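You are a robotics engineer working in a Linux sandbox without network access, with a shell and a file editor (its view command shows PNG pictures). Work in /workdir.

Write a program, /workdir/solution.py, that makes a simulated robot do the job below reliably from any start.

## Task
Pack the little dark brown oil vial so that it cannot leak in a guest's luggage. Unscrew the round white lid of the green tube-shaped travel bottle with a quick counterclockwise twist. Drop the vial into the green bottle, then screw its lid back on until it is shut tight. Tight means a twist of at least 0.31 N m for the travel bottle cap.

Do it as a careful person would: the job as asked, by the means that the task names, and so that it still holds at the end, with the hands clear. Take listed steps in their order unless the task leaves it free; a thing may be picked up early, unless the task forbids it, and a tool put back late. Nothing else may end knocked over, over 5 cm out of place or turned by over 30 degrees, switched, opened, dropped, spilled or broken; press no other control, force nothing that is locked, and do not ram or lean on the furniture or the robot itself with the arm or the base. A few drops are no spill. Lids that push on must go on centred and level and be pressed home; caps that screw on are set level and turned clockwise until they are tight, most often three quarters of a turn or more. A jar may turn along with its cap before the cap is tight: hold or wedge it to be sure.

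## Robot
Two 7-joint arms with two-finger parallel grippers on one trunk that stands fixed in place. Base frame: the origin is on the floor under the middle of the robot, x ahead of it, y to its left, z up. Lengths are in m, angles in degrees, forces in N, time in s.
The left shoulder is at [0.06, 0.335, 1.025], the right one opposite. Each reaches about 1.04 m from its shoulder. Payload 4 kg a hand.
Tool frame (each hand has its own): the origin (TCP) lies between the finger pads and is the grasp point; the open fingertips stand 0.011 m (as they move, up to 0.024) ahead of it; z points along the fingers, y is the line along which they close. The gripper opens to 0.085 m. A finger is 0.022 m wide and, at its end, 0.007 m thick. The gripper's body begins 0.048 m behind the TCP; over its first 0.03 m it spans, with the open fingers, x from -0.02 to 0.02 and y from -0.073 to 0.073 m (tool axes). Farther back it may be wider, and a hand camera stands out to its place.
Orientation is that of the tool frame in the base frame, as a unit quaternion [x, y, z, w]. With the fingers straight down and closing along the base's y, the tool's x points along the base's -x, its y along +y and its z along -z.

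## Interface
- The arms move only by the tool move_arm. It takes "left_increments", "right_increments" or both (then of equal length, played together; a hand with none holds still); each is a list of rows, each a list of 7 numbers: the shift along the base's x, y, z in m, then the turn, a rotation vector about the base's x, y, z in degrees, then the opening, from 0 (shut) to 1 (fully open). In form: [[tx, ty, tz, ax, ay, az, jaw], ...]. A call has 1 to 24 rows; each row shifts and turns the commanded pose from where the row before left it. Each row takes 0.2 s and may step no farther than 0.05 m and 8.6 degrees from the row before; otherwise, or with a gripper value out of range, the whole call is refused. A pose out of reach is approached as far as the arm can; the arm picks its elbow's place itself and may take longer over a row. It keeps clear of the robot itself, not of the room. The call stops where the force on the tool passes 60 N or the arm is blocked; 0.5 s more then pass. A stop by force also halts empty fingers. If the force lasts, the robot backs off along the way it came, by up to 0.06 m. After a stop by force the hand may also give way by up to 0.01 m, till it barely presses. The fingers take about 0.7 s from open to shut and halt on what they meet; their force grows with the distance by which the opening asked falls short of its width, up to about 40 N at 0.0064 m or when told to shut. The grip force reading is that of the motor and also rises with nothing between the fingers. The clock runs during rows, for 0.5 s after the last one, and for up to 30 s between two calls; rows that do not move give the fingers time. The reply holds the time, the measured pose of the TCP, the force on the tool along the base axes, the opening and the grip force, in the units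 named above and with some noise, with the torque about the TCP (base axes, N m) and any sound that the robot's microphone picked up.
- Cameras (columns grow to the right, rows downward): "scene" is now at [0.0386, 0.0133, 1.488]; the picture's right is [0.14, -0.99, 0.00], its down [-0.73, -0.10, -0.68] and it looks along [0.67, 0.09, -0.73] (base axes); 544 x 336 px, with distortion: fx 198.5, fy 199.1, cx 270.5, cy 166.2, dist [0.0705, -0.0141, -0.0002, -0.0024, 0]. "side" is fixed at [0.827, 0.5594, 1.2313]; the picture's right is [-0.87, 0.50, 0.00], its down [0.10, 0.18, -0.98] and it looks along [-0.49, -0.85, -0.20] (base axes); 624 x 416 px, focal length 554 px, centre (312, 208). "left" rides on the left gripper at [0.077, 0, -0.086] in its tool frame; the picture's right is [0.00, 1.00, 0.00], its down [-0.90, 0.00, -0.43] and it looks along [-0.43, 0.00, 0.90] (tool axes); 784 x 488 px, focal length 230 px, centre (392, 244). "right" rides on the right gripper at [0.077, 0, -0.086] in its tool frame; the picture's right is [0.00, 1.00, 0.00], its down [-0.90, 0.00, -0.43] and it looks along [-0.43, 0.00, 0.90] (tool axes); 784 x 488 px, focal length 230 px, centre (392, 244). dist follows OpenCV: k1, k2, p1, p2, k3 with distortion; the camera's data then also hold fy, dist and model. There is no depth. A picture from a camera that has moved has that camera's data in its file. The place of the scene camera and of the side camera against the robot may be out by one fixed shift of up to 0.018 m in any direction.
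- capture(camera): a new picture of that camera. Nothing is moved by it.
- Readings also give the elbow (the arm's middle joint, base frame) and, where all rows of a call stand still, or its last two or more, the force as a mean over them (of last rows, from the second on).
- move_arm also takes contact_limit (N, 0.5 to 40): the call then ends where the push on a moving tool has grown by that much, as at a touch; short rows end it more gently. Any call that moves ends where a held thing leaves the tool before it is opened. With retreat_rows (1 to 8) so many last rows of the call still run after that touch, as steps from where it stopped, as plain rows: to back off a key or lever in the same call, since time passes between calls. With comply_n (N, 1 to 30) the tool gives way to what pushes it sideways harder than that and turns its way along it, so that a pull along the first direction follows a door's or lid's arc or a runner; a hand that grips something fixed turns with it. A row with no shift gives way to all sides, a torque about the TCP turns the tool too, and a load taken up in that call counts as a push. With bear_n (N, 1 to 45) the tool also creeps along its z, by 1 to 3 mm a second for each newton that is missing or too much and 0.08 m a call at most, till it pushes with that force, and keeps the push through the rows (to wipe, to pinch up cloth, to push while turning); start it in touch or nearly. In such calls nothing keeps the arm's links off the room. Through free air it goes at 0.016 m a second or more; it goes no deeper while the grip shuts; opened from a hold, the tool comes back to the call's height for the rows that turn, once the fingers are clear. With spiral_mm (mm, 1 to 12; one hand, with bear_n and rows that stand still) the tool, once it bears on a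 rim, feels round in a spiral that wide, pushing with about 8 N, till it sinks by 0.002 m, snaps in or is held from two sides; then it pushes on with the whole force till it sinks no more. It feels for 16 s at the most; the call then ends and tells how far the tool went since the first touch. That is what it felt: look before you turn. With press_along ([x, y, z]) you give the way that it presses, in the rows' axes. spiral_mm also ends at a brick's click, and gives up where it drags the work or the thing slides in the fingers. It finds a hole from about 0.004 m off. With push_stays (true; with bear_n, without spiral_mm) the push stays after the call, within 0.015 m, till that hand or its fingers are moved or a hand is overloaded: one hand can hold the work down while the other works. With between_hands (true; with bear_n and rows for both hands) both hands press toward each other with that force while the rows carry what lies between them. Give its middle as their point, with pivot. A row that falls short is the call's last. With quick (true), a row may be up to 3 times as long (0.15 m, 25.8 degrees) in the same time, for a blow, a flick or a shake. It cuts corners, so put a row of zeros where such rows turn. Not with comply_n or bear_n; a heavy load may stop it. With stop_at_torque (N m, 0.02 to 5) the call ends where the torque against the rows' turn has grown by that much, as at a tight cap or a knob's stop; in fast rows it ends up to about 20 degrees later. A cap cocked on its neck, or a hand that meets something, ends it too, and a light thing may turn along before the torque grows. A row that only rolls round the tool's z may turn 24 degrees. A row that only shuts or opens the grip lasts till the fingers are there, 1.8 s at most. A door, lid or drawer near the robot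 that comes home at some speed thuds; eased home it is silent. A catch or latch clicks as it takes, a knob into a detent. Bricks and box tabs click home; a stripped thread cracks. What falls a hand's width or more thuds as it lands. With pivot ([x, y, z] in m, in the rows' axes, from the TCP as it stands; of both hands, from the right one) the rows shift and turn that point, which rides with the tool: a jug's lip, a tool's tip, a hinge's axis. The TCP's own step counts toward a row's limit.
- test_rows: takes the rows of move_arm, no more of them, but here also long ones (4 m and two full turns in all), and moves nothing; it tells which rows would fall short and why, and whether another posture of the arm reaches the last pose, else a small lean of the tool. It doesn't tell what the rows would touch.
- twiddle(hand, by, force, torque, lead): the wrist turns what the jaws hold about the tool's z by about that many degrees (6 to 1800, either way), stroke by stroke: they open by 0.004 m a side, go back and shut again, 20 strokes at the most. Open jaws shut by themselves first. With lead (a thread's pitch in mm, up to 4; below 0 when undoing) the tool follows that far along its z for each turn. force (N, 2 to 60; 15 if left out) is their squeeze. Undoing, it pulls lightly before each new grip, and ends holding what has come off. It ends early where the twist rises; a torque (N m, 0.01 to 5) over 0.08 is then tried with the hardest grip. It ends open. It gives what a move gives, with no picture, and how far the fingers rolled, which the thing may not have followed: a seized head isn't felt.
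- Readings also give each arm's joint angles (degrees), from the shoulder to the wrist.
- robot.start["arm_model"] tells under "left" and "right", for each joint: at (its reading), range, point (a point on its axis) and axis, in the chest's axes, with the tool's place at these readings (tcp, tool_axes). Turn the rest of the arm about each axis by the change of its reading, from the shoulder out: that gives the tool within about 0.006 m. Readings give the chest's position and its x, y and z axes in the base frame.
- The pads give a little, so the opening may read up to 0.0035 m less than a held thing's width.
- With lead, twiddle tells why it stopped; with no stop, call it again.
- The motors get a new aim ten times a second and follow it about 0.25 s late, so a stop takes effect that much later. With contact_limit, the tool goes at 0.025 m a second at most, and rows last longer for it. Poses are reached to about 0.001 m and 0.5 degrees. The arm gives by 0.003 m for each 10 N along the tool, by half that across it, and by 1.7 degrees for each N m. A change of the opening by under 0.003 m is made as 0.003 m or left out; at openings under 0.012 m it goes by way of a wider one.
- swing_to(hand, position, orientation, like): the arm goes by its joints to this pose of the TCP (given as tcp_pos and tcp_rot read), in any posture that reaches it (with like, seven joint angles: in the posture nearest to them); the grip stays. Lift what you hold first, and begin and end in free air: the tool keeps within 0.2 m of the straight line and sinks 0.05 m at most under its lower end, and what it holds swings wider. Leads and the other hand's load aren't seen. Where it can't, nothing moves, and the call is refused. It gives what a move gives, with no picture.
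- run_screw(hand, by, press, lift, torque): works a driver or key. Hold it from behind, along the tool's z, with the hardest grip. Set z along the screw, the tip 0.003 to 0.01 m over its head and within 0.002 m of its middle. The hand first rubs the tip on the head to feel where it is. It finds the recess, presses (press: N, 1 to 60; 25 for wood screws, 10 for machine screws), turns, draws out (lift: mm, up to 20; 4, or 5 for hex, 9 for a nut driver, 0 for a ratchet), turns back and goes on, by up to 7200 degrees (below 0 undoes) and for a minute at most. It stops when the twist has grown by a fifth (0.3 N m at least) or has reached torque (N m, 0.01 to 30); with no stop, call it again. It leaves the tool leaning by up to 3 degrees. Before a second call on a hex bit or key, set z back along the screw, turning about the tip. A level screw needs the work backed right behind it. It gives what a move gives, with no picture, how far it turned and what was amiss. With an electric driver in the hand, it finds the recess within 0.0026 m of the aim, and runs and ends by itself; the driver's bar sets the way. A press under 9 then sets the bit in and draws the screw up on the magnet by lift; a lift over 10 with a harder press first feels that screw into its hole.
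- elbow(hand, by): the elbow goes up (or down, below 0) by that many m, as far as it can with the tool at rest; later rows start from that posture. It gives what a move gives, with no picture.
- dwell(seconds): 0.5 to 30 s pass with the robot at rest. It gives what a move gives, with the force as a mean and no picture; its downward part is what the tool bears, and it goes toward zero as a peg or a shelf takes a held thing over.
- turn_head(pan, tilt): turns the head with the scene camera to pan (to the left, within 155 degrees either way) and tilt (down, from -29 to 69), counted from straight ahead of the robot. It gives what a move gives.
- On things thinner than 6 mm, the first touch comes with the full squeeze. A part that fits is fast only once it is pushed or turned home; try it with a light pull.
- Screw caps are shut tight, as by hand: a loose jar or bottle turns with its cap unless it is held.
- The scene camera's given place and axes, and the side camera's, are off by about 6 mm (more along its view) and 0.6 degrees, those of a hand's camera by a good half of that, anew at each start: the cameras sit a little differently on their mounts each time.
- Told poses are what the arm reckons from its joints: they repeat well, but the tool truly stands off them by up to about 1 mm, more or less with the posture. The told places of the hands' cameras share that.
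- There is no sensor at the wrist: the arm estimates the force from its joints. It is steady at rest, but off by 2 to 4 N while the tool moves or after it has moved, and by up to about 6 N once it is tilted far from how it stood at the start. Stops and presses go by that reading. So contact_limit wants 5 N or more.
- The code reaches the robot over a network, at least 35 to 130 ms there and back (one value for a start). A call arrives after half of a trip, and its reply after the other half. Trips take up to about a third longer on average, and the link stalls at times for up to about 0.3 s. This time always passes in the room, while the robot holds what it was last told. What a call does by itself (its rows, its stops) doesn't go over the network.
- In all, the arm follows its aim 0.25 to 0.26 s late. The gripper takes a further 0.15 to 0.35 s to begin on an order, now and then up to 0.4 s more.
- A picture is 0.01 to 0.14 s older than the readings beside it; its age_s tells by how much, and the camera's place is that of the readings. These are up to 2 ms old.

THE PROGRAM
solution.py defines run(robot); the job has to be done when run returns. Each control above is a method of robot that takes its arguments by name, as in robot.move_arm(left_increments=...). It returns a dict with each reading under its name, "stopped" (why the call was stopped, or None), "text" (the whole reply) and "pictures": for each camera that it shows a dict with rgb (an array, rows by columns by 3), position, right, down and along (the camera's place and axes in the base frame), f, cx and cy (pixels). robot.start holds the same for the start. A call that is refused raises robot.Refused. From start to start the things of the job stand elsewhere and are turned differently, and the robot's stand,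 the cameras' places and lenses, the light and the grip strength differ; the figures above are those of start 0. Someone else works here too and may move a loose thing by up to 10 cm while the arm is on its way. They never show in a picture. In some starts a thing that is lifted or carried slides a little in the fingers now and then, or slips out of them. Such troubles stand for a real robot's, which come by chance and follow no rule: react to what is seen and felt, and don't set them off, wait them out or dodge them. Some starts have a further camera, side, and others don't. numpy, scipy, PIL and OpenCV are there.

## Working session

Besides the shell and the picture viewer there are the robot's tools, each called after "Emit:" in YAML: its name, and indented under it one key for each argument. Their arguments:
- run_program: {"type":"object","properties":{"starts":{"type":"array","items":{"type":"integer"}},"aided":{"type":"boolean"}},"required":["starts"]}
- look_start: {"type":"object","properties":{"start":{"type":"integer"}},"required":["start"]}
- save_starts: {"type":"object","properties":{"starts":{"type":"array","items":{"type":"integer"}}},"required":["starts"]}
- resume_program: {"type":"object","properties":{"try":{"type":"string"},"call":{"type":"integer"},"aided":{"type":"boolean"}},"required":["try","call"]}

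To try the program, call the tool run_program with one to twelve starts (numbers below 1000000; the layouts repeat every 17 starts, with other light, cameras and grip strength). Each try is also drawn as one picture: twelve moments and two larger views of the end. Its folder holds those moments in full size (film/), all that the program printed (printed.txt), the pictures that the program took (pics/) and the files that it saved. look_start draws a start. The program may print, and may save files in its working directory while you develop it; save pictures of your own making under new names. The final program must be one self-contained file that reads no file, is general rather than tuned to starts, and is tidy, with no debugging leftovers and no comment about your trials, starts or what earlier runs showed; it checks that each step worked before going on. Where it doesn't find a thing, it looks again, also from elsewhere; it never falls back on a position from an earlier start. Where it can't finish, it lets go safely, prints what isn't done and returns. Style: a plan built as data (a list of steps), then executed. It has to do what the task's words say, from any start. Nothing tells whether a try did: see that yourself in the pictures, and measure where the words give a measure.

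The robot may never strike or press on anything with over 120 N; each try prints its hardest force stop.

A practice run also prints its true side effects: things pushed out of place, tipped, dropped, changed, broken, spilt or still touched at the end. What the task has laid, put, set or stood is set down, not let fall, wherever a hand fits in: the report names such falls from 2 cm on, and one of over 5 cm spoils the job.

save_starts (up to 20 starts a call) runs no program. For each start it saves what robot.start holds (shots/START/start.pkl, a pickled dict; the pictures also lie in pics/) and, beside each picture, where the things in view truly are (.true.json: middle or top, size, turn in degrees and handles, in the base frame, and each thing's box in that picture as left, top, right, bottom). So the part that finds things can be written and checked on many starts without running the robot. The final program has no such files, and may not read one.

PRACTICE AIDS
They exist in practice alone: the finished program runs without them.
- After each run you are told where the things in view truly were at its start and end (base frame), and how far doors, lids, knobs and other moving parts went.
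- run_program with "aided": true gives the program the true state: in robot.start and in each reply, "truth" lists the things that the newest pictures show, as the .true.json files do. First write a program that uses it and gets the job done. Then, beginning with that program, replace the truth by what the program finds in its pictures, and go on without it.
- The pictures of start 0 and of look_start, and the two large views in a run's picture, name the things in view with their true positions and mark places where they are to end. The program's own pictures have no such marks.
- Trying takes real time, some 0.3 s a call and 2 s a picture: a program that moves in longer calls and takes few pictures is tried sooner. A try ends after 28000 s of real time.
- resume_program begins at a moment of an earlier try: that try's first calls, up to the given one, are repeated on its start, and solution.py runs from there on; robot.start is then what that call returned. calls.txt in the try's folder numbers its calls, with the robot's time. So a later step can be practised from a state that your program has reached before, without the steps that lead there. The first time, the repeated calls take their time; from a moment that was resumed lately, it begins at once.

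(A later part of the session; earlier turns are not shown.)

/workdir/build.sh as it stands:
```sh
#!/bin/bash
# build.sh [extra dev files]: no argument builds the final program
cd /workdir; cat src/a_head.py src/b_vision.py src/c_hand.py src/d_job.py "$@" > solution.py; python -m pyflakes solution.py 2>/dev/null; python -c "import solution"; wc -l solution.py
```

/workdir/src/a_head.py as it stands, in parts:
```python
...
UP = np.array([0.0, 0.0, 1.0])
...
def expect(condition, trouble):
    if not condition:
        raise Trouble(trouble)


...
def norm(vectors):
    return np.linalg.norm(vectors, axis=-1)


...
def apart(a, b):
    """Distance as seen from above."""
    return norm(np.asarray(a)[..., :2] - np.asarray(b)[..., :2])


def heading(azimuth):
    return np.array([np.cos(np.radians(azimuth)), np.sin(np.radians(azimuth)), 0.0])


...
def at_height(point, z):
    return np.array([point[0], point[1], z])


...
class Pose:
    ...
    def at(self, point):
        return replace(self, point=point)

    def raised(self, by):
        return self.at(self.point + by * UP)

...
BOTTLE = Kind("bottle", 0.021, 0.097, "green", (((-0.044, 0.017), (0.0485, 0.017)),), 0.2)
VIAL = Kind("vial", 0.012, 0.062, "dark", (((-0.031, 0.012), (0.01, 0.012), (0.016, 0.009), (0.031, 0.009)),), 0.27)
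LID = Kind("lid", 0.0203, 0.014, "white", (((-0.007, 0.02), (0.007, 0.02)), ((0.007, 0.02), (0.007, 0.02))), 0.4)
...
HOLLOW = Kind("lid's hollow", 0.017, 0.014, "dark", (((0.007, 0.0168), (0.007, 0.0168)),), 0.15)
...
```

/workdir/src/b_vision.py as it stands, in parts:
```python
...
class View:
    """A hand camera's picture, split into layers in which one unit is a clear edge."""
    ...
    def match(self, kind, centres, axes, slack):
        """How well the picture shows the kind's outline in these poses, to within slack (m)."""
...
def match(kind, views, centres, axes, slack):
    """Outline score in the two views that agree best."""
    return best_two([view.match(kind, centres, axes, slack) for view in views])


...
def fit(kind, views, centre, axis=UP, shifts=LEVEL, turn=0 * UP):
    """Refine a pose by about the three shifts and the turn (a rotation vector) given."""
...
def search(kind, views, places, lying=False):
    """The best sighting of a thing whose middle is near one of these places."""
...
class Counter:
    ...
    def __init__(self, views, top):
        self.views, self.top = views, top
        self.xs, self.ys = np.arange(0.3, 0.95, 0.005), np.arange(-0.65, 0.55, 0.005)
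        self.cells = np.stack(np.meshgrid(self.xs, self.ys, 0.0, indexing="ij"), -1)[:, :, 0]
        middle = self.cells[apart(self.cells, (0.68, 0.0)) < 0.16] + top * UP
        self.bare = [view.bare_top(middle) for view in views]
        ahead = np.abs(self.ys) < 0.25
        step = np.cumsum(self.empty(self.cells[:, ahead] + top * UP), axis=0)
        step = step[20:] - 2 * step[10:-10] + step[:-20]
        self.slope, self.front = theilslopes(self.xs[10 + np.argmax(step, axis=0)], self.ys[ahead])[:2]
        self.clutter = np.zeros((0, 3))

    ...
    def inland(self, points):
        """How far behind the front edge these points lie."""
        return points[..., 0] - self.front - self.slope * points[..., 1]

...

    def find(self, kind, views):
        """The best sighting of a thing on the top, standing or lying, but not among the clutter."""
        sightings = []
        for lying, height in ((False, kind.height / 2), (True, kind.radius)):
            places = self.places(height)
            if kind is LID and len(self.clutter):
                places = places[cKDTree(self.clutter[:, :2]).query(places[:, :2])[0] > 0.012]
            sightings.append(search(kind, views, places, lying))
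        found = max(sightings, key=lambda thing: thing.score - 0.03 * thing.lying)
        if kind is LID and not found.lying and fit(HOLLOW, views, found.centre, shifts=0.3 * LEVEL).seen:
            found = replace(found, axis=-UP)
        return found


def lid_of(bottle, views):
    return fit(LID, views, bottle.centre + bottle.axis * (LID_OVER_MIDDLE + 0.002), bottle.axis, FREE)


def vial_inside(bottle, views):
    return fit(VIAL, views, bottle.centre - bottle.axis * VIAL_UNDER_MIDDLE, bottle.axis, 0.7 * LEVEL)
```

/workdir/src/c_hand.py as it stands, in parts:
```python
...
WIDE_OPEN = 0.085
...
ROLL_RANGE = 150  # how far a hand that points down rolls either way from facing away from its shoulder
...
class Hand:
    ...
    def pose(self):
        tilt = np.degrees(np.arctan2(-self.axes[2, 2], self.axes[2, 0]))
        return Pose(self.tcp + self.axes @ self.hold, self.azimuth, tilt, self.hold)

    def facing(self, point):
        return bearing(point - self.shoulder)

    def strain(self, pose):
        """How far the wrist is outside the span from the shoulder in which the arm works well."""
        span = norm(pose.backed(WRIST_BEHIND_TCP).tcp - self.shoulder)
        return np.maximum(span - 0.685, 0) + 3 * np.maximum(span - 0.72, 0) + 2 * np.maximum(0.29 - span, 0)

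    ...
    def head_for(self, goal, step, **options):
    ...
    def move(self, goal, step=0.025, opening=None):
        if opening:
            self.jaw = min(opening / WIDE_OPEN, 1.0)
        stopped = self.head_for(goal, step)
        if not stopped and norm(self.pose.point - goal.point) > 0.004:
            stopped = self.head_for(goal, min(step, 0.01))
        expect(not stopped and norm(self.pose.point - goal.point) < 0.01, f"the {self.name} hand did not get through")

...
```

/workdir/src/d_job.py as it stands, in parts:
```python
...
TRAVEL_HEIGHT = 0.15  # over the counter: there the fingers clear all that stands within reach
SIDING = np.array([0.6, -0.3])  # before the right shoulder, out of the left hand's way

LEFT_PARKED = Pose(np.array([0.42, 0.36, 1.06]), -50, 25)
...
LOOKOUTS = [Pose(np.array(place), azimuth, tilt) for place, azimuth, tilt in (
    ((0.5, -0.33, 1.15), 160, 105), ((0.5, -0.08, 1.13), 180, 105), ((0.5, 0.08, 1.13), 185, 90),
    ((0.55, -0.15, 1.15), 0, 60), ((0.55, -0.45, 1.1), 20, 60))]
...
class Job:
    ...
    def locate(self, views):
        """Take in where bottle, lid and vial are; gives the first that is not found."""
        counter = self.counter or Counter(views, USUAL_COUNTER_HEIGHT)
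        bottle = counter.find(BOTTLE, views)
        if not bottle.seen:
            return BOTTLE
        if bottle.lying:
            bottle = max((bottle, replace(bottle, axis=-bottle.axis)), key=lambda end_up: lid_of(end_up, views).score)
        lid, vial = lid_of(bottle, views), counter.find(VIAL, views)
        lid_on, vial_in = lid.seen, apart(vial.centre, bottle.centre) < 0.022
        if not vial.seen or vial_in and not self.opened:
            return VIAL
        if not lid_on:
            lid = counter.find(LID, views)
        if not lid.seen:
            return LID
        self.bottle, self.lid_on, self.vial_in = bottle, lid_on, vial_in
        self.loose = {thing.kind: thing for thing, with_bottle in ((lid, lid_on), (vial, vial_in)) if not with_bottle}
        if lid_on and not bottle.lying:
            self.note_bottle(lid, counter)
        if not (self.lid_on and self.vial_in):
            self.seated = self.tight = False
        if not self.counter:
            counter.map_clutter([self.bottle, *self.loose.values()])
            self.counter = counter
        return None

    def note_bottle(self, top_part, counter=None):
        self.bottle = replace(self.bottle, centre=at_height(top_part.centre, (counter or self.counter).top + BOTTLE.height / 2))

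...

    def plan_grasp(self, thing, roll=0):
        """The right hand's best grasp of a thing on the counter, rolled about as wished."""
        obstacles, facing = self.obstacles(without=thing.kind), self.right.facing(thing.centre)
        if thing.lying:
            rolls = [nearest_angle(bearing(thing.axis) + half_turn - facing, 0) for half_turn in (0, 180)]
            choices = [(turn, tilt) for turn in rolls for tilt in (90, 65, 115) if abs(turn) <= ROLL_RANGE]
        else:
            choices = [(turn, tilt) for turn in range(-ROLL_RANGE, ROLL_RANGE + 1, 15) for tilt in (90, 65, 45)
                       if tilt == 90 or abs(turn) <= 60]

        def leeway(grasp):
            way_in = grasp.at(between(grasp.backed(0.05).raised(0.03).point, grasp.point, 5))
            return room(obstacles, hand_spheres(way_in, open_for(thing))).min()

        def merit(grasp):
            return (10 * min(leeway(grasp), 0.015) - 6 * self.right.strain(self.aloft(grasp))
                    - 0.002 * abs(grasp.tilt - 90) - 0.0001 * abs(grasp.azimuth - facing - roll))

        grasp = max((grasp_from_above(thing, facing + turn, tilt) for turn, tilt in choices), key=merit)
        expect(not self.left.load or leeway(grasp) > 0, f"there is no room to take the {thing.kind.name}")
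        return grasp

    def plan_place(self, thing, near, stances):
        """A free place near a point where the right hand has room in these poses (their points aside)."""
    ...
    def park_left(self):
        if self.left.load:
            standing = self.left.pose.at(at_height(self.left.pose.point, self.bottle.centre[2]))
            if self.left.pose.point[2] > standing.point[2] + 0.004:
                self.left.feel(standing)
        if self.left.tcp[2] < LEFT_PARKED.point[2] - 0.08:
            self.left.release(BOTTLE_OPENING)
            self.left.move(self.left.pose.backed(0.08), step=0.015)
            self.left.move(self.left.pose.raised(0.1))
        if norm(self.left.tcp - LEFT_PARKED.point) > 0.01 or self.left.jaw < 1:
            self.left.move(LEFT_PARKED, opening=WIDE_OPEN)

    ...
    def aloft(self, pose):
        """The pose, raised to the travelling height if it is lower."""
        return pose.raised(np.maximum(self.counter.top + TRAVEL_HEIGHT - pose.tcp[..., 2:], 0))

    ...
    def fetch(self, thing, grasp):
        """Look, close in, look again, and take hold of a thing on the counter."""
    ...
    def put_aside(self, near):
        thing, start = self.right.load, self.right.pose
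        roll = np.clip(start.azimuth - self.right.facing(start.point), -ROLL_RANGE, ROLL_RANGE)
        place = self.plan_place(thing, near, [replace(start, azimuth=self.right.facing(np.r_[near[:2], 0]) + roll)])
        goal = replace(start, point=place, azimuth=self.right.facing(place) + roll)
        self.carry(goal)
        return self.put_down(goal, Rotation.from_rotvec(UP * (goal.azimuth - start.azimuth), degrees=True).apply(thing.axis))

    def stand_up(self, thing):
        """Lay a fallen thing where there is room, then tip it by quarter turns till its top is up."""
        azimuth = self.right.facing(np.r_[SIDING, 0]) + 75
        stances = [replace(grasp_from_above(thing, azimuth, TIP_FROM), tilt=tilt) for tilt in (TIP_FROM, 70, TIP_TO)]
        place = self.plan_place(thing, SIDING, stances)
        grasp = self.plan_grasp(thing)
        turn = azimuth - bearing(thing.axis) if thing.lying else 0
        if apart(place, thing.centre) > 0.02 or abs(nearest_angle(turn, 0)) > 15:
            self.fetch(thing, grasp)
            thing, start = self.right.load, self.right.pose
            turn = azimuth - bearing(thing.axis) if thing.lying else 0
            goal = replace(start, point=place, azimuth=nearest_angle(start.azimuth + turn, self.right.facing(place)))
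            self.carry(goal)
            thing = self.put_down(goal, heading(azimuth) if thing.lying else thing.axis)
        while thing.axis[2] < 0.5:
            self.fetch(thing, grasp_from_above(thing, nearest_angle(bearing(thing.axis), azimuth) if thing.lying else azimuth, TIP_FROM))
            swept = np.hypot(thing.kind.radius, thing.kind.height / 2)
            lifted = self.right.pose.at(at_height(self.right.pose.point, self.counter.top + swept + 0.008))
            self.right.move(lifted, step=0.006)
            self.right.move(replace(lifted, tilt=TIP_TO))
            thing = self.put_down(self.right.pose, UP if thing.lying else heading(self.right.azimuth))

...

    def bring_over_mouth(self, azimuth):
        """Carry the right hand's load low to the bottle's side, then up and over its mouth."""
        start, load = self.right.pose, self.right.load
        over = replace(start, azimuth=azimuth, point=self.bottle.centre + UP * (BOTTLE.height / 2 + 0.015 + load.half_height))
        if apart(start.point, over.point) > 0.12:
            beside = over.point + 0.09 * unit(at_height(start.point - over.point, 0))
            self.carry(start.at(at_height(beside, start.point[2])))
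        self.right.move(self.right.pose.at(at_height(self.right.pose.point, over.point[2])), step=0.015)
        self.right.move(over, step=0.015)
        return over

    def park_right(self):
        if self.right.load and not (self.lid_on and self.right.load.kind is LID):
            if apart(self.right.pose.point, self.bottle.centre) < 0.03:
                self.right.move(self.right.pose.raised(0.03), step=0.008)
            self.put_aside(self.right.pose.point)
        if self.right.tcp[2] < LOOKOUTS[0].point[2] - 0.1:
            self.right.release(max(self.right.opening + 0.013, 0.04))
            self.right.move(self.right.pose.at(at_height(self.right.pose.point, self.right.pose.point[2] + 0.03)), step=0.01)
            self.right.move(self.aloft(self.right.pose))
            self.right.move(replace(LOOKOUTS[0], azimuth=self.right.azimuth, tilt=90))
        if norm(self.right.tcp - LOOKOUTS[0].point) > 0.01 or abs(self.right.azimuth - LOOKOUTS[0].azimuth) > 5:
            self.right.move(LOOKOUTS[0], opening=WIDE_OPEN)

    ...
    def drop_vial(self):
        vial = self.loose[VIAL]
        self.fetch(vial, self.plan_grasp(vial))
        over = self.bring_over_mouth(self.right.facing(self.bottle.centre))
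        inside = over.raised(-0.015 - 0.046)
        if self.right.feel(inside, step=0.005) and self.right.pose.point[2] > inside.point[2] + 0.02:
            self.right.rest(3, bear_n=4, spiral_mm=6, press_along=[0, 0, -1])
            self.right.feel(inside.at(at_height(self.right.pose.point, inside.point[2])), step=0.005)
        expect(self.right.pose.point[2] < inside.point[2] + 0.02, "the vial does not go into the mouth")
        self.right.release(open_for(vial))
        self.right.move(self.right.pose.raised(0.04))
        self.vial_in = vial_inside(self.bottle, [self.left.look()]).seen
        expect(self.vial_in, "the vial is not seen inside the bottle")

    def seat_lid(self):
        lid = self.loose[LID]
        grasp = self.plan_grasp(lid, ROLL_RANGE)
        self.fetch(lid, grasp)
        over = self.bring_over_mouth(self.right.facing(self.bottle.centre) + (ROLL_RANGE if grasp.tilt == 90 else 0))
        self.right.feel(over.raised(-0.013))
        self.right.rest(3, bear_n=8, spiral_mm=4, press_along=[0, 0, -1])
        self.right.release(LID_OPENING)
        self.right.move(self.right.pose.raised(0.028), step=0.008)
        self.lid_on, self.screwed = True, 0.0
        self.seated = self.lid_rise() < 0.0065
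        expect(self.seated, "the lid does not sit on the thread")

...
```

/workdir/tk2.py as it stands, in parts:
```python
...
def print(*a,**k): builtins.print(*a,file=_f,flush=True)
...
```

View /workdir/v/m.png

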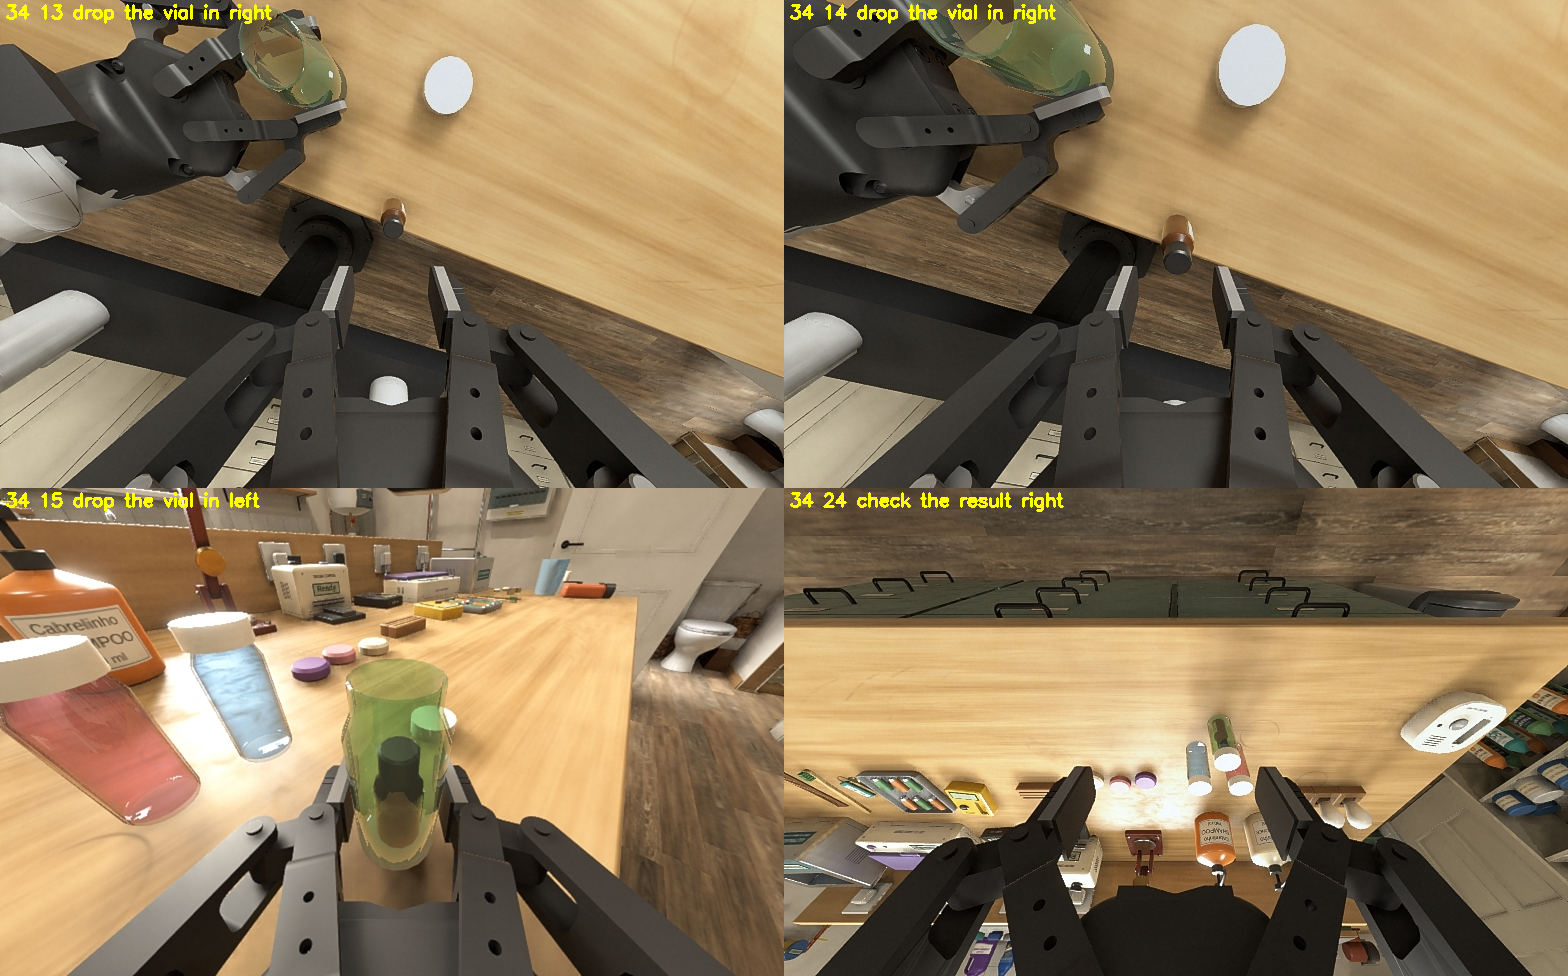

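```bash
cd /workdir && python - <<'E'
p='src/b_vision.py'; s=open(p).read()
old=s[s.index("    def find(self, kind, views):"):s.index("        if kind is LID and not found.lying and fit(HOLLOW")]
new='''    def find(self, kind, views):
        """The best sighting of a thing on the top, standing or lying. One that may be clutter counts for less."""
        sightings = []
        for lying, height in ((False, kind.height / 2), (True, kind.radius)):
            places = self.places(height)
            if self.clutter is None:
                doubtful = np.full(len(places), lying)
            else:
                doubtful = cKDTree(self.clutter[:, :2]).query(places[:, :2])[0] < 0.012
            for group, trust in ((places[~doubtful], 1 - 0.05 * lying), (places[doubtful], 0.55)):
                if len(group):
                    sighting = search(kind, views, group, lying)
                    sightings.append(replace(sighting, score=trust * sighting.score))
        found = max(sightings, key=lambda sighting: sighting.score)
'''
s=s.replace(old,new)
s=s.replace("self.clutter = np.zeros((0, 3))","self.clutter = None")
open(p,'w').write(s)
p='src/d_job.py'; s=open(p).read()
old=s[s.index("        lid, vial = lid_of(bottle, views), counter.find(VIAL, views)"):s.index("        if not (self.lid_on and self.vial_in):")]
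new='''        lid = lid_of(bottle, views)
        loose = {} if lid.seen else {LID: counter.find(LID, views)}
        if not self.vial_in or bottle.lying and loose:
            vial, inside = counter.find(VIAL, views), vial_inside(bottle, views)
            if apart(vial.centre, bottle.centre) > 0.022 and not (self.opened and inside.score > vial.score):
                loose[VIAL] = vial
            elif not (self.opened and inside.seen):
                return VIAL
        for thing in loose.values():
            if not thing.seen:
                return thing.kind
        self.bottle, self.loose, self.lid_on, self.vial_in = bottle, loose, LID not in loose, VIAL not in loose
        if self.lid_on and not bottle.lying:
            self.note_bottle(lid, counter)
'''
s=s.replace(old,new)
s=s.replace("        if not (self.lid_on and self.vial_in):\n","        if loose:\n")
s=s.replace("""            return (10 * min(leeway(grasp), 0.015) - 6 * self.right.strain(self.aloft(grasp))
                    - 0.002 * abs(grasp.tilt - 90) - 0.0001 * abs(grasp.azimuth - facing - roll))
""","""            backdrop = self.counter.inland(thing.centre - thing.kind.height * heading(grasp.azimuth))
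            return (10 * min(leeway(grasp), 0.015) - 6 * self.right.strain(self.aloft(grasp)) + min(backdrop, 0.01)
                    - 0.002 * abs(grasp.tilt - 90) - 0.0001 * abs(grasp.azimuth - facing - ROLL_RANGE))
""")
s=s.replace("def plan_grasp(self, thing, roll=0):","def plan_grasp(self, thing):").replace("on the counter, rolled about as wished.","on the counter; the camera should see it against the top.")
s=s.replace("self.plan_grasp(lid, ROLL_RANGE)","self.plan_grasp(lid)")
s=s.replace("""        expect(not self.left.load or leeway""","""        expect(self.right.strain(grasp) < 0.1, f"the {thing.kind.name} is out of reach")
        expect(not self.left.load or leeway""")
s=s.replace("""    def bring_over_mouth(self, azimuth):
        \"\"\"Carry the right hand's load low to the bottle's side, then up and over its mouth.\"\"\"
        start, load = self.right.pose, self.right.load
        over = replace(start, azimuth=azimuth, point=self.bottle.centre + UP * (BOTTLE.height / 2 + 0.015 + load.half_height))
""","""    def moved_to(self, place):
        \"\"\"The right hand's pose at another place, rolled as it is against its arm.\"\"\"
        start = self.right.pose
        roll = np.clip(start.azimuth - self.right.facing(start.point), -ROLL_RANGE, ROLL_RANGE)
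        return replace(start, point=place, azimuth=self.right.facing(place) + roll)

    def bring_over_mouth(self):
        \"\"\"Carry the right hand's load low to the bottle's side, then up and over its mouth.\"\"\"
        start, load = self.right.pose, self.right.load
        over = self.moved_to(self.bottle.centre + UP * (BOTTLE.height / 2 + 0.015 + load.half_height))
        if start.tilt != 90 and abs(start.tilt - 90) > 5:
            over = replace(over, azimuth=self.right.facing(over.point))
""".replace("start.tilt != 90 and ",""))
s=s.replace("self.bring_over_mouth(self.right.facing(self.bottle.centre))","self.bring_over_mouth()")
s=s.replace("""        grasp = self.plan_grasp(lid)
        self.fetch(lid, grasp)
        over = self.bring_over_mouth(self.right.facing(self.bottle.centre) + (ROLL_RANGE if grasp.tilt == 90 else 0))
""","""        self.fetch(lid, self.plan_grasp(lid))
        over = self.bring_over_mouth()
""")
s=s.replace("""        roll = np.clip(start.azimuth - self.right.facing(start.point), -ROLL_RANGE, ROLL_RANGE)
        place = self.plan_place(thing, near, [replace(start, azimuth=self.right.facing(np.r_[near[:2], 0]) + roll)])
        goal = replace(start, point=place, azimuth=self.right.facing(place) + roll)
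""","""        goal = self.moved_to(self.plan_place(thing, near, [self.moved_to(near)]))
""")
s=s.replace("SIDING = np.array([0.6, -0.3])","SIDING = np.array([0.6, -0.3, 0.0])").replace("np.r_[SIDING, 0]","SIDING")
s=s.replace("""            self.right.move(self.right.pose.at(at_height(self.right.pose.point, self.right.pose.point[2] + 0.03)), step=0.01)
            self.right.move(self.aloft(self.right.pose))
""","""            self.right.head_for(self.aloft(self.right.pose.raised(0.03)), step=0.01)
""")
s=s.replace("""        if norm(self.right.tcp - LOOKOUTS[0].point) > 0.01 or abs(self.right.azimuth - LOOKOUTS[0].azimuth) > 5:
            self.right.move(LOOKOUTS[0], opening=WIDE_OPEN)""","""        self.right.move(LOOKOUTS[0], opening=WIDE_OPEN)""")
s=s.replace("""        if norm(self.left.tcp - LEFT_PARKED.point) > 0.01 or self.left.jaw < 1:
            self.left.move(LEFT_PARKED, opening=WIDE_OPEN)""","""        self.left.move(LEFT_PARKED, opening=WIDE_OPEN)""")
open(p,'w').write(s)
p='src/c_hand.py'; s=open(p).read()
s=s.replace("""        if opening:
            self.jaw = min(opening / WIDE_OPEN, 1.0)
        stopped = self.head_for(goal, step)
""","""        jaw = self.jaw if opening is None else min(opening / WIDE_OPEN, 1.0)
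        if jaw == self.jaw and self.is_at(goal):
            return
        self.jaw = jaw
        stopped = self.head_for(goal, step)
""")
s=s.replace("""    def facing(self, point):""","""    def is_at(self, pose):
        now = self.pose
        return (np.array_equal(pose.hold, self.hold) and norm(pose.point - now.point) < 0.0015
                and np.hypot(pose.azimuth - now.azimuth, pose.tilt - now.tilt) < 1)

    def facing(self, point):""")
open(p,'w').write(s)
E
./build.sh src/z_dev.py
cat > dd.py <<'E'
import pickle,glob,time,numpy as np
from scipy.spatial.transform import Rotation as Rot
np.set_printoptions(precision=1,suppress=True,linewidth=200)
exec(open('src/a_head.py').read()+open('src/b_vision.py').read()+open('src/c_hand.py').read()+open('src/d_job.py').read())
def load(r): return pickle.load(open(glob.glob(f'runs/{r}*/data.pkl')[0],'rb'))
def mk(d,err=None):
    h=d['cam']; return View(d['pic'],np.array(d['now'][h+'_tcp_pos']),Rot.from_quat(d['now'][h+'_tcp_rot']).as_matrix(),d['now'][h+'_opening'],d['err'] if err is None else err)
def C(d,k): return np.array(d['W'][k]['centre'])
def desc(t): return f"{t.kind.name} {np.round(t.centre*1000,1)} ax{np.round(t.axis,1)} s{t.score:.2f}"
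class R0: start={}
E
python - <<'E'
from dd import *
D=load('013'); j=Job(R0); t=time.time(); V=[mk(d) for d in D[3:6]]; print(j.locate(V),time.time()-t, desc(vial_inside(j.bottle,V)),[desc(t) for t in j.loose.values()])
V=[mk(d) for d in D[22:25]]; j.opened=True; t=time.time(); print(j.locate(V),time.time()-t,j.vial_in, desc(vial_inside(j.bottle,V)),desc(j.counter.find(VIAL,V)),desc(j.counter.find(LID,V)))
E
```

```text
1174 solution.py
None 2.56597638130188 vial [669.6   5.  895. ] ax[0. 0. 1.] s0.15 ['vial [ 520.3 -149.5  891. ] ax[0. 0. 1.] s0.58']
None 4.7037107944488525 True vial [664.4  -5.1 895. ] ax[0. 0. 1.] s0.40 vial [665.2  -5.  891. ] ax[0. 0. 1.] s0.41 lid [693.4 356.2 880.3] ax[ 0.7 -0.7  0. ] s0.36
```

Emit:
run_program:
  starts: [35,36,37,38,39,40]
  aided: true

```text
start 35: the program ran to its end; ended at 186 s after 102 calls; force stops 0; side effects: none; picture: runs/014_start35/film.png
truly, at the start (base frame, m): travel bottle middle [0.626, -0.023, 0.908], turned -169.0 degrees; lavender oil vial middle [0.651, -0.076, 0.891], turned 175.0 degrees; travel bottle cap middle [0.626, -0.023, 0.953], turned -169.0 degrees; travel bottle cap middle [0.749, 0.03, 0.953], turned 90.0 degrees; travel bottle cap middle [0.749, -0.04, 0.953], turned 90.0 degrees; alarm test key middle [0.595, 0.386, 0.896], slid to -0.0 (shut 0.0, open 0.003)
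truly, at the end (base frame, m): travel bottle middle [0.626, -0.023, 0.908], turned -171.0 degrees; lavender oil vial middle [0.627, -0.025, 0.895], turned 122.0 degrees; travel bottle cap middle [0.626, -0.023, 0.953], turned -141.0 degrees; alarm test key middle [0.595, 0.386, 0.896], slid to -0.0 (shut 0.0, open 0.003); smoke alarm middle [0.61, 0.4, 0.877], turned -100.0 degrees; travel bottle cap middle [0.749, -0.04, 0.953], turned 90.0 degrees; travel bottle cap middle [0.749, 0.03, 0.953], turned 90.0 degrees; travel bottle middle [0.749, -0.04, 0.908], turned 90.0 degrees; travel bottle middle [0.749, 0.03, 0.908], turned 90.0 degrees; plain soap round middle [0.78, -0.15, 0.869], turned 90.0 degrees; plain soap round middle [0.795, -0.21, 0.869], turned 90.0 degrees; plain soap round middle [0.78, -0.27, 0.869], turned 90.0 degrees; light bulb middle [0.84, 0.33, 0.907], turned 90.0 degrees
truly, parts that move: alarm test key slides from 0 (shut) to 3 (open) mm: -0 at the start, -0 to -0 on the way, -0 at the end; spare cells drawer slides from 0 (shut) to 304 (open) mm: 0 at the start, 0 to 0 on the way, 0 at the end; spare soaps drawer slides from 0 (shut) to 304 (open) mm: 0 at the start, 0 to 0 on the way, 0 at the end; shampoo refill pump slides from 0 (shut) to 16 (open) mm: -0 at the start, -0 to -0 on the way, -0 at the end; tap parts drawer slides from 0 (shut) to 304 (open) mm: 0 at the start, 0 to 0 on the way, 0 at the end
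Done: the vial is in the bottle and the lid is tight.

start 36: the program ran to its end; ended at 193 s after 103 calls; force stops 0; side effects: none; picture: runs/014_start36/film.png
truly, at the start (base frame, m): travel bottle middle [0.669, 0.055, 0.908], turned -156.0 degrees; lavender oil vial middle [0.57, -0.164, 0.891], turned 88.0 degrees; travel bottle cap middle [0.669, 0.055, 0.953], turned -156.0 degrees; alarm test key middle [0.645, 0.386, 0.896], slid to -0.0 (shut 0.0, open 0.003); smoke alarm middle [0.66, 0.4, 0.877], turned -100.0 degrees
truly, at the end (base frame, m): travel bottle middle [0.671, 0.056, 0.908], turned -154.0 degrees; lavender oil vial middle [0.672, 0.056, 0.895], turned 108.0 degrees; alarm test key middle [0.645, 0.386, 0.896], slid to -0.0 (shut 0.0, open 0.003); travel bottle cap middle [0.671, 0.056, 0.953], turned -114.0 degrees; smoke alarm middle [0.66, 0.4, 0.877], turned -100.0 degrees; travel bottle cap middle [0.823, -0.04, 0.953], turned 90.0 degrees; travel bottle cap middle [0.823, 0.03, 0.953], turned 90.0 degrees; travel bottle middle [0.823, -0.04, 0.908], turned 90.0 degrees; travel bottle middle [0.823, 0.03, 0.908], turned 90.0 degrees; plain soap round middle [0.83, -0.15, 0.869], turned 90.0 degrees
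truly, parts that move: alarm test key slides from 0 (shut) to 3 (open) mm: -0 at the start, -0 to -0 on the way, -0 at the end; spare cells drawer slides from 0 (shut) to 304 (open) mm: 0 at the start, 0 to 0 on the way, 0 at the end; tap parts drawer slides from 0 (shut) to 304 (open) mm: 0 at the start, 0 to 0 on the way, 0 at the end; spare soaps drawer slides from 0 (shut) to 304 (open) mm: 0 at the start, 0 to 0 on the way, 0 at the end
Done: the vial is in the bottle and the lid is tight.

start 37: the program ran to its end; ended at 198 s after 105 calls; force stops 0; side effects: none; picture: runs/014_start37/film.png
truly, at the start (base frame, m): travel bottle middle [0.56, -0.024, 0.908], turned 74.0 degrees; lavender oil vial middle [0.514, -0.182, 0.891], turned 9.0 degrees; travel bottle cap middle [0.56, -0.024, 0.953], turned 74.0 degrees; travel bottle cap middle [0.697, -0.02, 0.953], turned 90.0 degrees
truly, at the end (base frame, m): travel bottle middle [0.56, -0.025, 0.908], turned 70.0 degrees; lavender oil vial middle [0.56, -0.025, 0.895], turned 5.0 degrees; travel bottle cap middle [0.56, -0.025, 0.953], turned 100.0 degrees; travel bottle cap middle [0.697, -0.09, 0.953], turned 90.0 degrees; travel bottle cap middle [0.697, -0.02, 0.953], turned 90.0 degrees; alarm test key middle [0.645, 0.336, 0.896], slid to -0.0 (shut 0.0, open 0.003); travel bottle middle [0.697, -0.09, 0.908], turned 90.0 degrees; smoke alarm middle [0.66, 0.35, 0.877], turned -100.0 degrees; travel bottle middle [0.697, -0.02, 0.908], turned 90.0 degrees; plain soap round middle [0.83, -0.2, 0.869], turned 90.0 degrees
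truly, parts that move: alarm test key slides from 0 (shut) to 3 (open) mm: -0 at the start, -0 to -0 on the way, -0 at the end; spare cells drawer slides from 0 (shut) to 304 (open) mm: 0 at the start, 0 to 0 on the way, 0 at the end; shampoo refill pump slides from 0 (shut) to 16 (open) mm: -0 at the start, -0 to -0 on the way, -0 at the end; spare soaps drawer slides from 0 (shut) to 304 (open) mm: 0 at the start, 0 to 0 on the way, 0 at the end
Done: the vial is in the bottle and the lid is tight.

start 38: the program ran to its end; ended at 184 s after 104 calls; force stops 0; side effects: none; picture: runs/014_start38/film.png
truly, at the start (base frame, m): travel bottle middle [0.586, 0.228, 0.908], turned -171.0 degrees; lavender oil vial middle [0.634, -0.039, 0.891], turned -51.0 degrees; travel bottle cap middle [0.586, 0.228, 0.953], turned -171.0 degrees; alarm test key middle [0.645, 0.436, 0.896], slid to -0.0 (shut 0.0, open 0.003); smoke alarm middle [0.66, 0.45, 0.877], turned -100.0 degrees
truly, at the end (base frame, m): travel bottle middle [0.589, 0.229, 0.908], turned -177.0 degrees; lavender oil vial middle [0.59, 0.227, 0.895], turned -98.0 degrees; travel bottle cap middle [0.589, 0.229, 0.953], turned -147.0 degrees; alarm test key middle [0.645, 0.436, 0.896], slid to -0.0 (shut 0.0, open 0.003); smoke alarm middle [0.66, 0.45, 0.877], turned -100.0 degrees; plain soap round middle [0.83, -0.1, 0.869], turned 90.0 degrees; plain soap round middle [0.845, -0.16, 0.869], turned 90.0 degrees; plain soap round middle [0.83, -0.22, 0.869], turned 90.0 degrees
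truly, parts that move: alarm test key slides from 0 (shut) to 3 (open) mm: -0 at the start, -0 to -0 on the way, -0 at the end; spare cells drawer slides from 0 (shut) to 304 (open) mm: 0 at the start, 0 to 0 on the way, 0 at the end; tap parts drawer slides from 0 (shut) to 304 (open) mm: 0 at the start, 0 to 0 on the way, 0 at the end; spare soaps drawer slides from 0 (shut) to 304 (open) mm: 0 at the start, 0 to 0 on the way, 0 at the end
Done: the vial is in the bottle and the lid is tight.

start 39: the program ran to its end; ended at 205 s after 106 calls; force stops 0; side effects: none; picture: runs/014_start39/film.png
truly, at the start (base frame, m): travel bottle middle [0.78, 0.06, 0.908], turned 9.0 degrees; lavender oil vial middle [0.669, -0.167, 0.891], turned 44.0 degrees; alarm test key middle [0.645, 0.437, 0.896], slid to -0.0 (shut 0.0, open 0.003); smoke alarm middle [0.66, 0.45, 0.877], turned -100.0 degrees; travel bottle cap middle [0.78, 0.06, 0.953], turned 9.0 degrees
truly, at the end (base frame, m): travel bottle middle [0.782, 0.061, 0.908], turned 2.0 degrees; lavender oil vial middle [0.783, 0.062, 0.895], turned -9.0 degrees; alarm test key middle [0.645, 0.437, 0.896], slid to -0.0 (shut 0.0, open 0.003); smoke alarm middle [0.66, 0.45, 0.877], turned -100.0 degrees; travel bottle cap middle [0.782, 0.061, 0.953], turned 32.0 degrees; plain soap round middle [0.83, -0.1, 0.869], turned 90.0 degrees; plain soap round middle [0.845, -0.16, 0.869], turned 90.0 degrees; plain soap round middle [0.83, -0.22, 0.869], turned 90.0 degrees
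truly, parts that move: alarm test key slides from 0 (shut) to 3 (open) mm: -0 at the start, -0 to -0 on the way, -0 at the end; spare cells drawer slides from 0 (shut) to 304 (open) mm: 0 at the start, 0 to 0 on the way, 0 at the end; spare soaps drawer slides from 0 (shut) to 304 (open) mm: 0 at the start, 0 to 0 on the way, 0 at the end; door keys drawer slides from 0 (shut) to 304 (open) mm: 0 at the start, 0 to 0 on the way, 0 at the end; cell test key slides from 0 (shut) to 3 (open) mm: -0 at the start, -0 to -0 on the way, -0 at the end
Done: the vial is in the bottle and the lid is tight.

start 40: the program ran to its end; ended at 204 s after 118 calls; force stops 0; side effects: none; picture: runs/014_start40/film.png
truly, at the start (base frame, m): travel bottle middle [0.563, 0.022, 0.908], turned -136.0 degrees; lavender oil vial middle [0.576, -0.039, 0.891], turned 174.0 degrees; travel bottle cap middle [0.563, 0.022, 0.953], turned -136.0 degrees; travel bottle cap middle [0.722, -0.04, 0.953], turned 90.0 degrees; travel bottle cap middle [0.722, 0.03, 0.953], turned 90.0 degrees; travel bottle middle [0.722, -0.04, 0.908], turned 90.0 degrees
truly, at the end (base frame, m): travel bottle middle [0.564, 0.02, 0.908], turned -136.0 degrees; lavender oil vial middle [0.565, 0.02, 0.895], turned 171.0 degrees; travel bottle cap middle [0.564, 0.02, 0.953], turned -107.0 degrees; alarm test key middle [0.645, 0.386, 0.896], slid to -0.0 (shut 0.0, open 0.003); travel bottle cap middle [0.722, -0.04, 0.953], turned 90.0 degrees; travel bottle cap middle [0.722, 0.03, 0.953], turned 90.0 degrees; smoke alarm middle [0.66, 0.4, 0.877], turned -100.0 degrees; travel bottle middle [0.722, -0.04, 0.908], turned 90.0 degrees; travel bottle middle [0.722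, 0.03, 0.908], turned 90.0 degrees; plain soap round middle [0.83, -0.15, 0.869], turned 90.0 degrees
truly, parts that move: alarm test key slides from 0 (shut) to 3 (open) mm: -0 at the start, -0 to -0 on the way, -0 at the end; shampoo refill pump slides from 0 (shut) to 16 (open) mm: -0 at the start, -0 to -0 on the way, -0 at the end; spare cells drawer slides from 0 (shut) to 304 (open) mm: 0 at the start, 0 to 0 on the way, 0 at the end; spare soaps drawer slides from 0 (shut) to 304 (open) mm: 0 at the start, 0 to 0 on the way, 0 at the end; door keys drawer slides from 0 (shut) to 304 (open) mm: 0 at the start, 0 to 0 on the way, 0 at the end
Done: the vial is in the bottle and the lid is tight.
```

```bash
cd /workdir && cat > sm.py <<'E'
import sys,re,glob
for pat in sys.argv[1:]:
  for f in sorted(glob.glob(f'runs/{pat}*/log.txt')):
    out=[]; L=open(f).read().split('\n'); 
    for i,l in enumerate(L):
        m=re.match(r' \* (\w+) \[pic (\d+)\] (.*)',l)
        if l.startswith('== '): out.append('|'+l[3:9].strip())
        elif m:
            n,p,r=m.groups()
            if n.startswith('sight') or n=='locate':
                out+= [f"{k[0]}{s[1:]}({e.replace(' ','')})" for k,s,e in re.findall(r'(\w+) \[[^\]]*\] ax\S*(?: \S+ \S+\])? s(\S+) err\[([^\]]*)\]',r) if n!='sight_bottle' or max(abs(float(x)) for x in e.split(',')[:2])>2.5]
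                if n=='locate' and 'missing=None' not in r: out.append(r[:14])
            elif n in('adopt_height','lid_rise'): out.append(n[0].upper()+r)
            elif n=='tighten': out.append(r[:11])
            elif n=='plan_grasp': out.append(r.split('] ')[1])
        elif l.startswith(' !!'): out.append('\n   '+l+'\n   ')
        elif 'reach' in l: out.append('REACH'+l.split()[0])
        elif 'sound' in l: out.append('SND'+l.split()[0])
        elif 'stop_at_torque' in l and 'stopped' in l:
            tz=[re.search(r'Tz (\S+)',L[i+k]).group(1) for k in (2,4) if 'Tz' in L[i+k]]; out.append('Tz'+'/'.join(tz))
        elif 'spiral' in l: out.append('sp:'+l.split('): ')[-1][:14])
    print(f.split('/')[1][4:],' '.join(out))
E
python sm.py 014
```

```text
start35 |calibr |find b b.42(1.6,-0.8,0.5) v.57(0.4,-0.1,0.0) |hold t b.42(-2.4,3.3,0.5) |unscre l.77(-0.2,-0.8,1.1) A861.1 |lay th |drop t az84 t65 v.58(-1.3,1.7,1.1) v.61(-0.2,0.3,1.1) |set th az172 t90 l.74(-0.2,-0.0,1.1) l.68(-1.1,0.0,1.1) sp:it sank and be l.74(-1.1,-0.1,1.6) L3.6 |screw l.76(-0.8,-0.1,1.6) Tz0.59/0.01 |put th |check b.39(2.0,-1.1,1.6)
start36 |calibr |find b b.43(0.3,3.7,0.5) v.58(0.8,0.6,0.0) |hold t |unscre l.72(1.0,0.1,0.5) A860.5 |lay th |drop t az169 t90 v.54(-0.2,-0.3,0.5) v.54(-0.1,-0.4,0.5) |set th az167 t90 l.70(0.9,-0.4,0.5) l.67(0.7,-0.8,0.5) sp:  67 t134 r n3 l.71(0.4,-0.3,0.3) L2.9 |screw l.69(0.4,-0.1,0.4) Tz0.43/-0.01 |put th |check b.41(1.1,3.4,1.0)
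start37 |calibr |find b b.39(-0.0,-2.3,0.5) v.64(0.4,-3.3,0.0) |hold t |unscre l.77(-0.3,-0.4,2.0) A862.0 |lay th |drop t az168 t90 v.59(-0.7,-1.3,2.0) v.61(-0.8,-0.6,2.0) |set th az168 t90 l.76(-1.1,-1.4,2.0) l.73(-1.3,-0.5,2.0) sp:  70 t139 r n3 l.76(-1.9,-0.0,2.4) L3.5 |screw l.78(-2.0,-0.1,2.4) Tz0.88/0.04 |put th |check b.35(-0.4,-1.6,2.5)
start38 |calibr |find b b.29(-0.4,-2.0,0.5) v.54(-3.3,-1.1,0.0) |hold t |unscre l.74(0.4,-0.5,0.7) A860.7 |lay th |drop t az87 t65 v.57(-2.2,1.3,0.7) v.55(-0.2,0.6,0.7) |set th az171 t90 l.77(-1.0,-0.9,0.7) l.73(-0.8,-0.4,0.7) sp:it sank and be l.73(-1.4,0.4,1.1) L3.5 |screw l.74(-1.3,0.4,1.1) Tz0.69/-0.07 |put th |check b.23(-1.4,-3.3,1.2)
start39 |calibr |find b b.42(-6.5,-0.7,0.5) v.63(-1.9,2.5,0.0) |hold t |unscre l.77(0.1,0.5,0.5) A860.5 |lay th |drop t az76 t65 v.58(-0.9,1.1,0.5) v.58(-0.6,0.8,0.5) |set th az161 t90 l.66(-0.9,0.6,0.5) l.63(-0.5,-0.3,0.5) sp:  71 t144 r n3 l.72(-0.4,1.0,0.4) L2.9 |screw l.71(-0.5,1.0,0.4) Tz0.96/-0.05 |put th |check b.38(-5.4,-0.7,1.0)
start40 |calibr |find b b.39(-0.6,-1.4,0.5) v.48(-0.6,-0.9,0.0) |clear az135 t90 v.46(-0.2,0.1,0.0) v.50(-0.4,0.4,0.0) |hold t |unscre l.77(-0.5,-0.2,0.9) A861.9 |lay th |drop t az153 t90 v.54(-0.4,0.3,1.9) v.58(-1.4,1.0,1.9) |set th az168 t90 l.77(-0.2,-0.4,1.9) l.72(-0.9,0.2,1.9) sp:it sank and be l.76(-0.3,-0.0,1.8) L2.8 |screw l.76(-0.7,0.1,1.8) Tz0.79/0.07 |put th |check b.36(-0.9,-1.5,2.4)
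```

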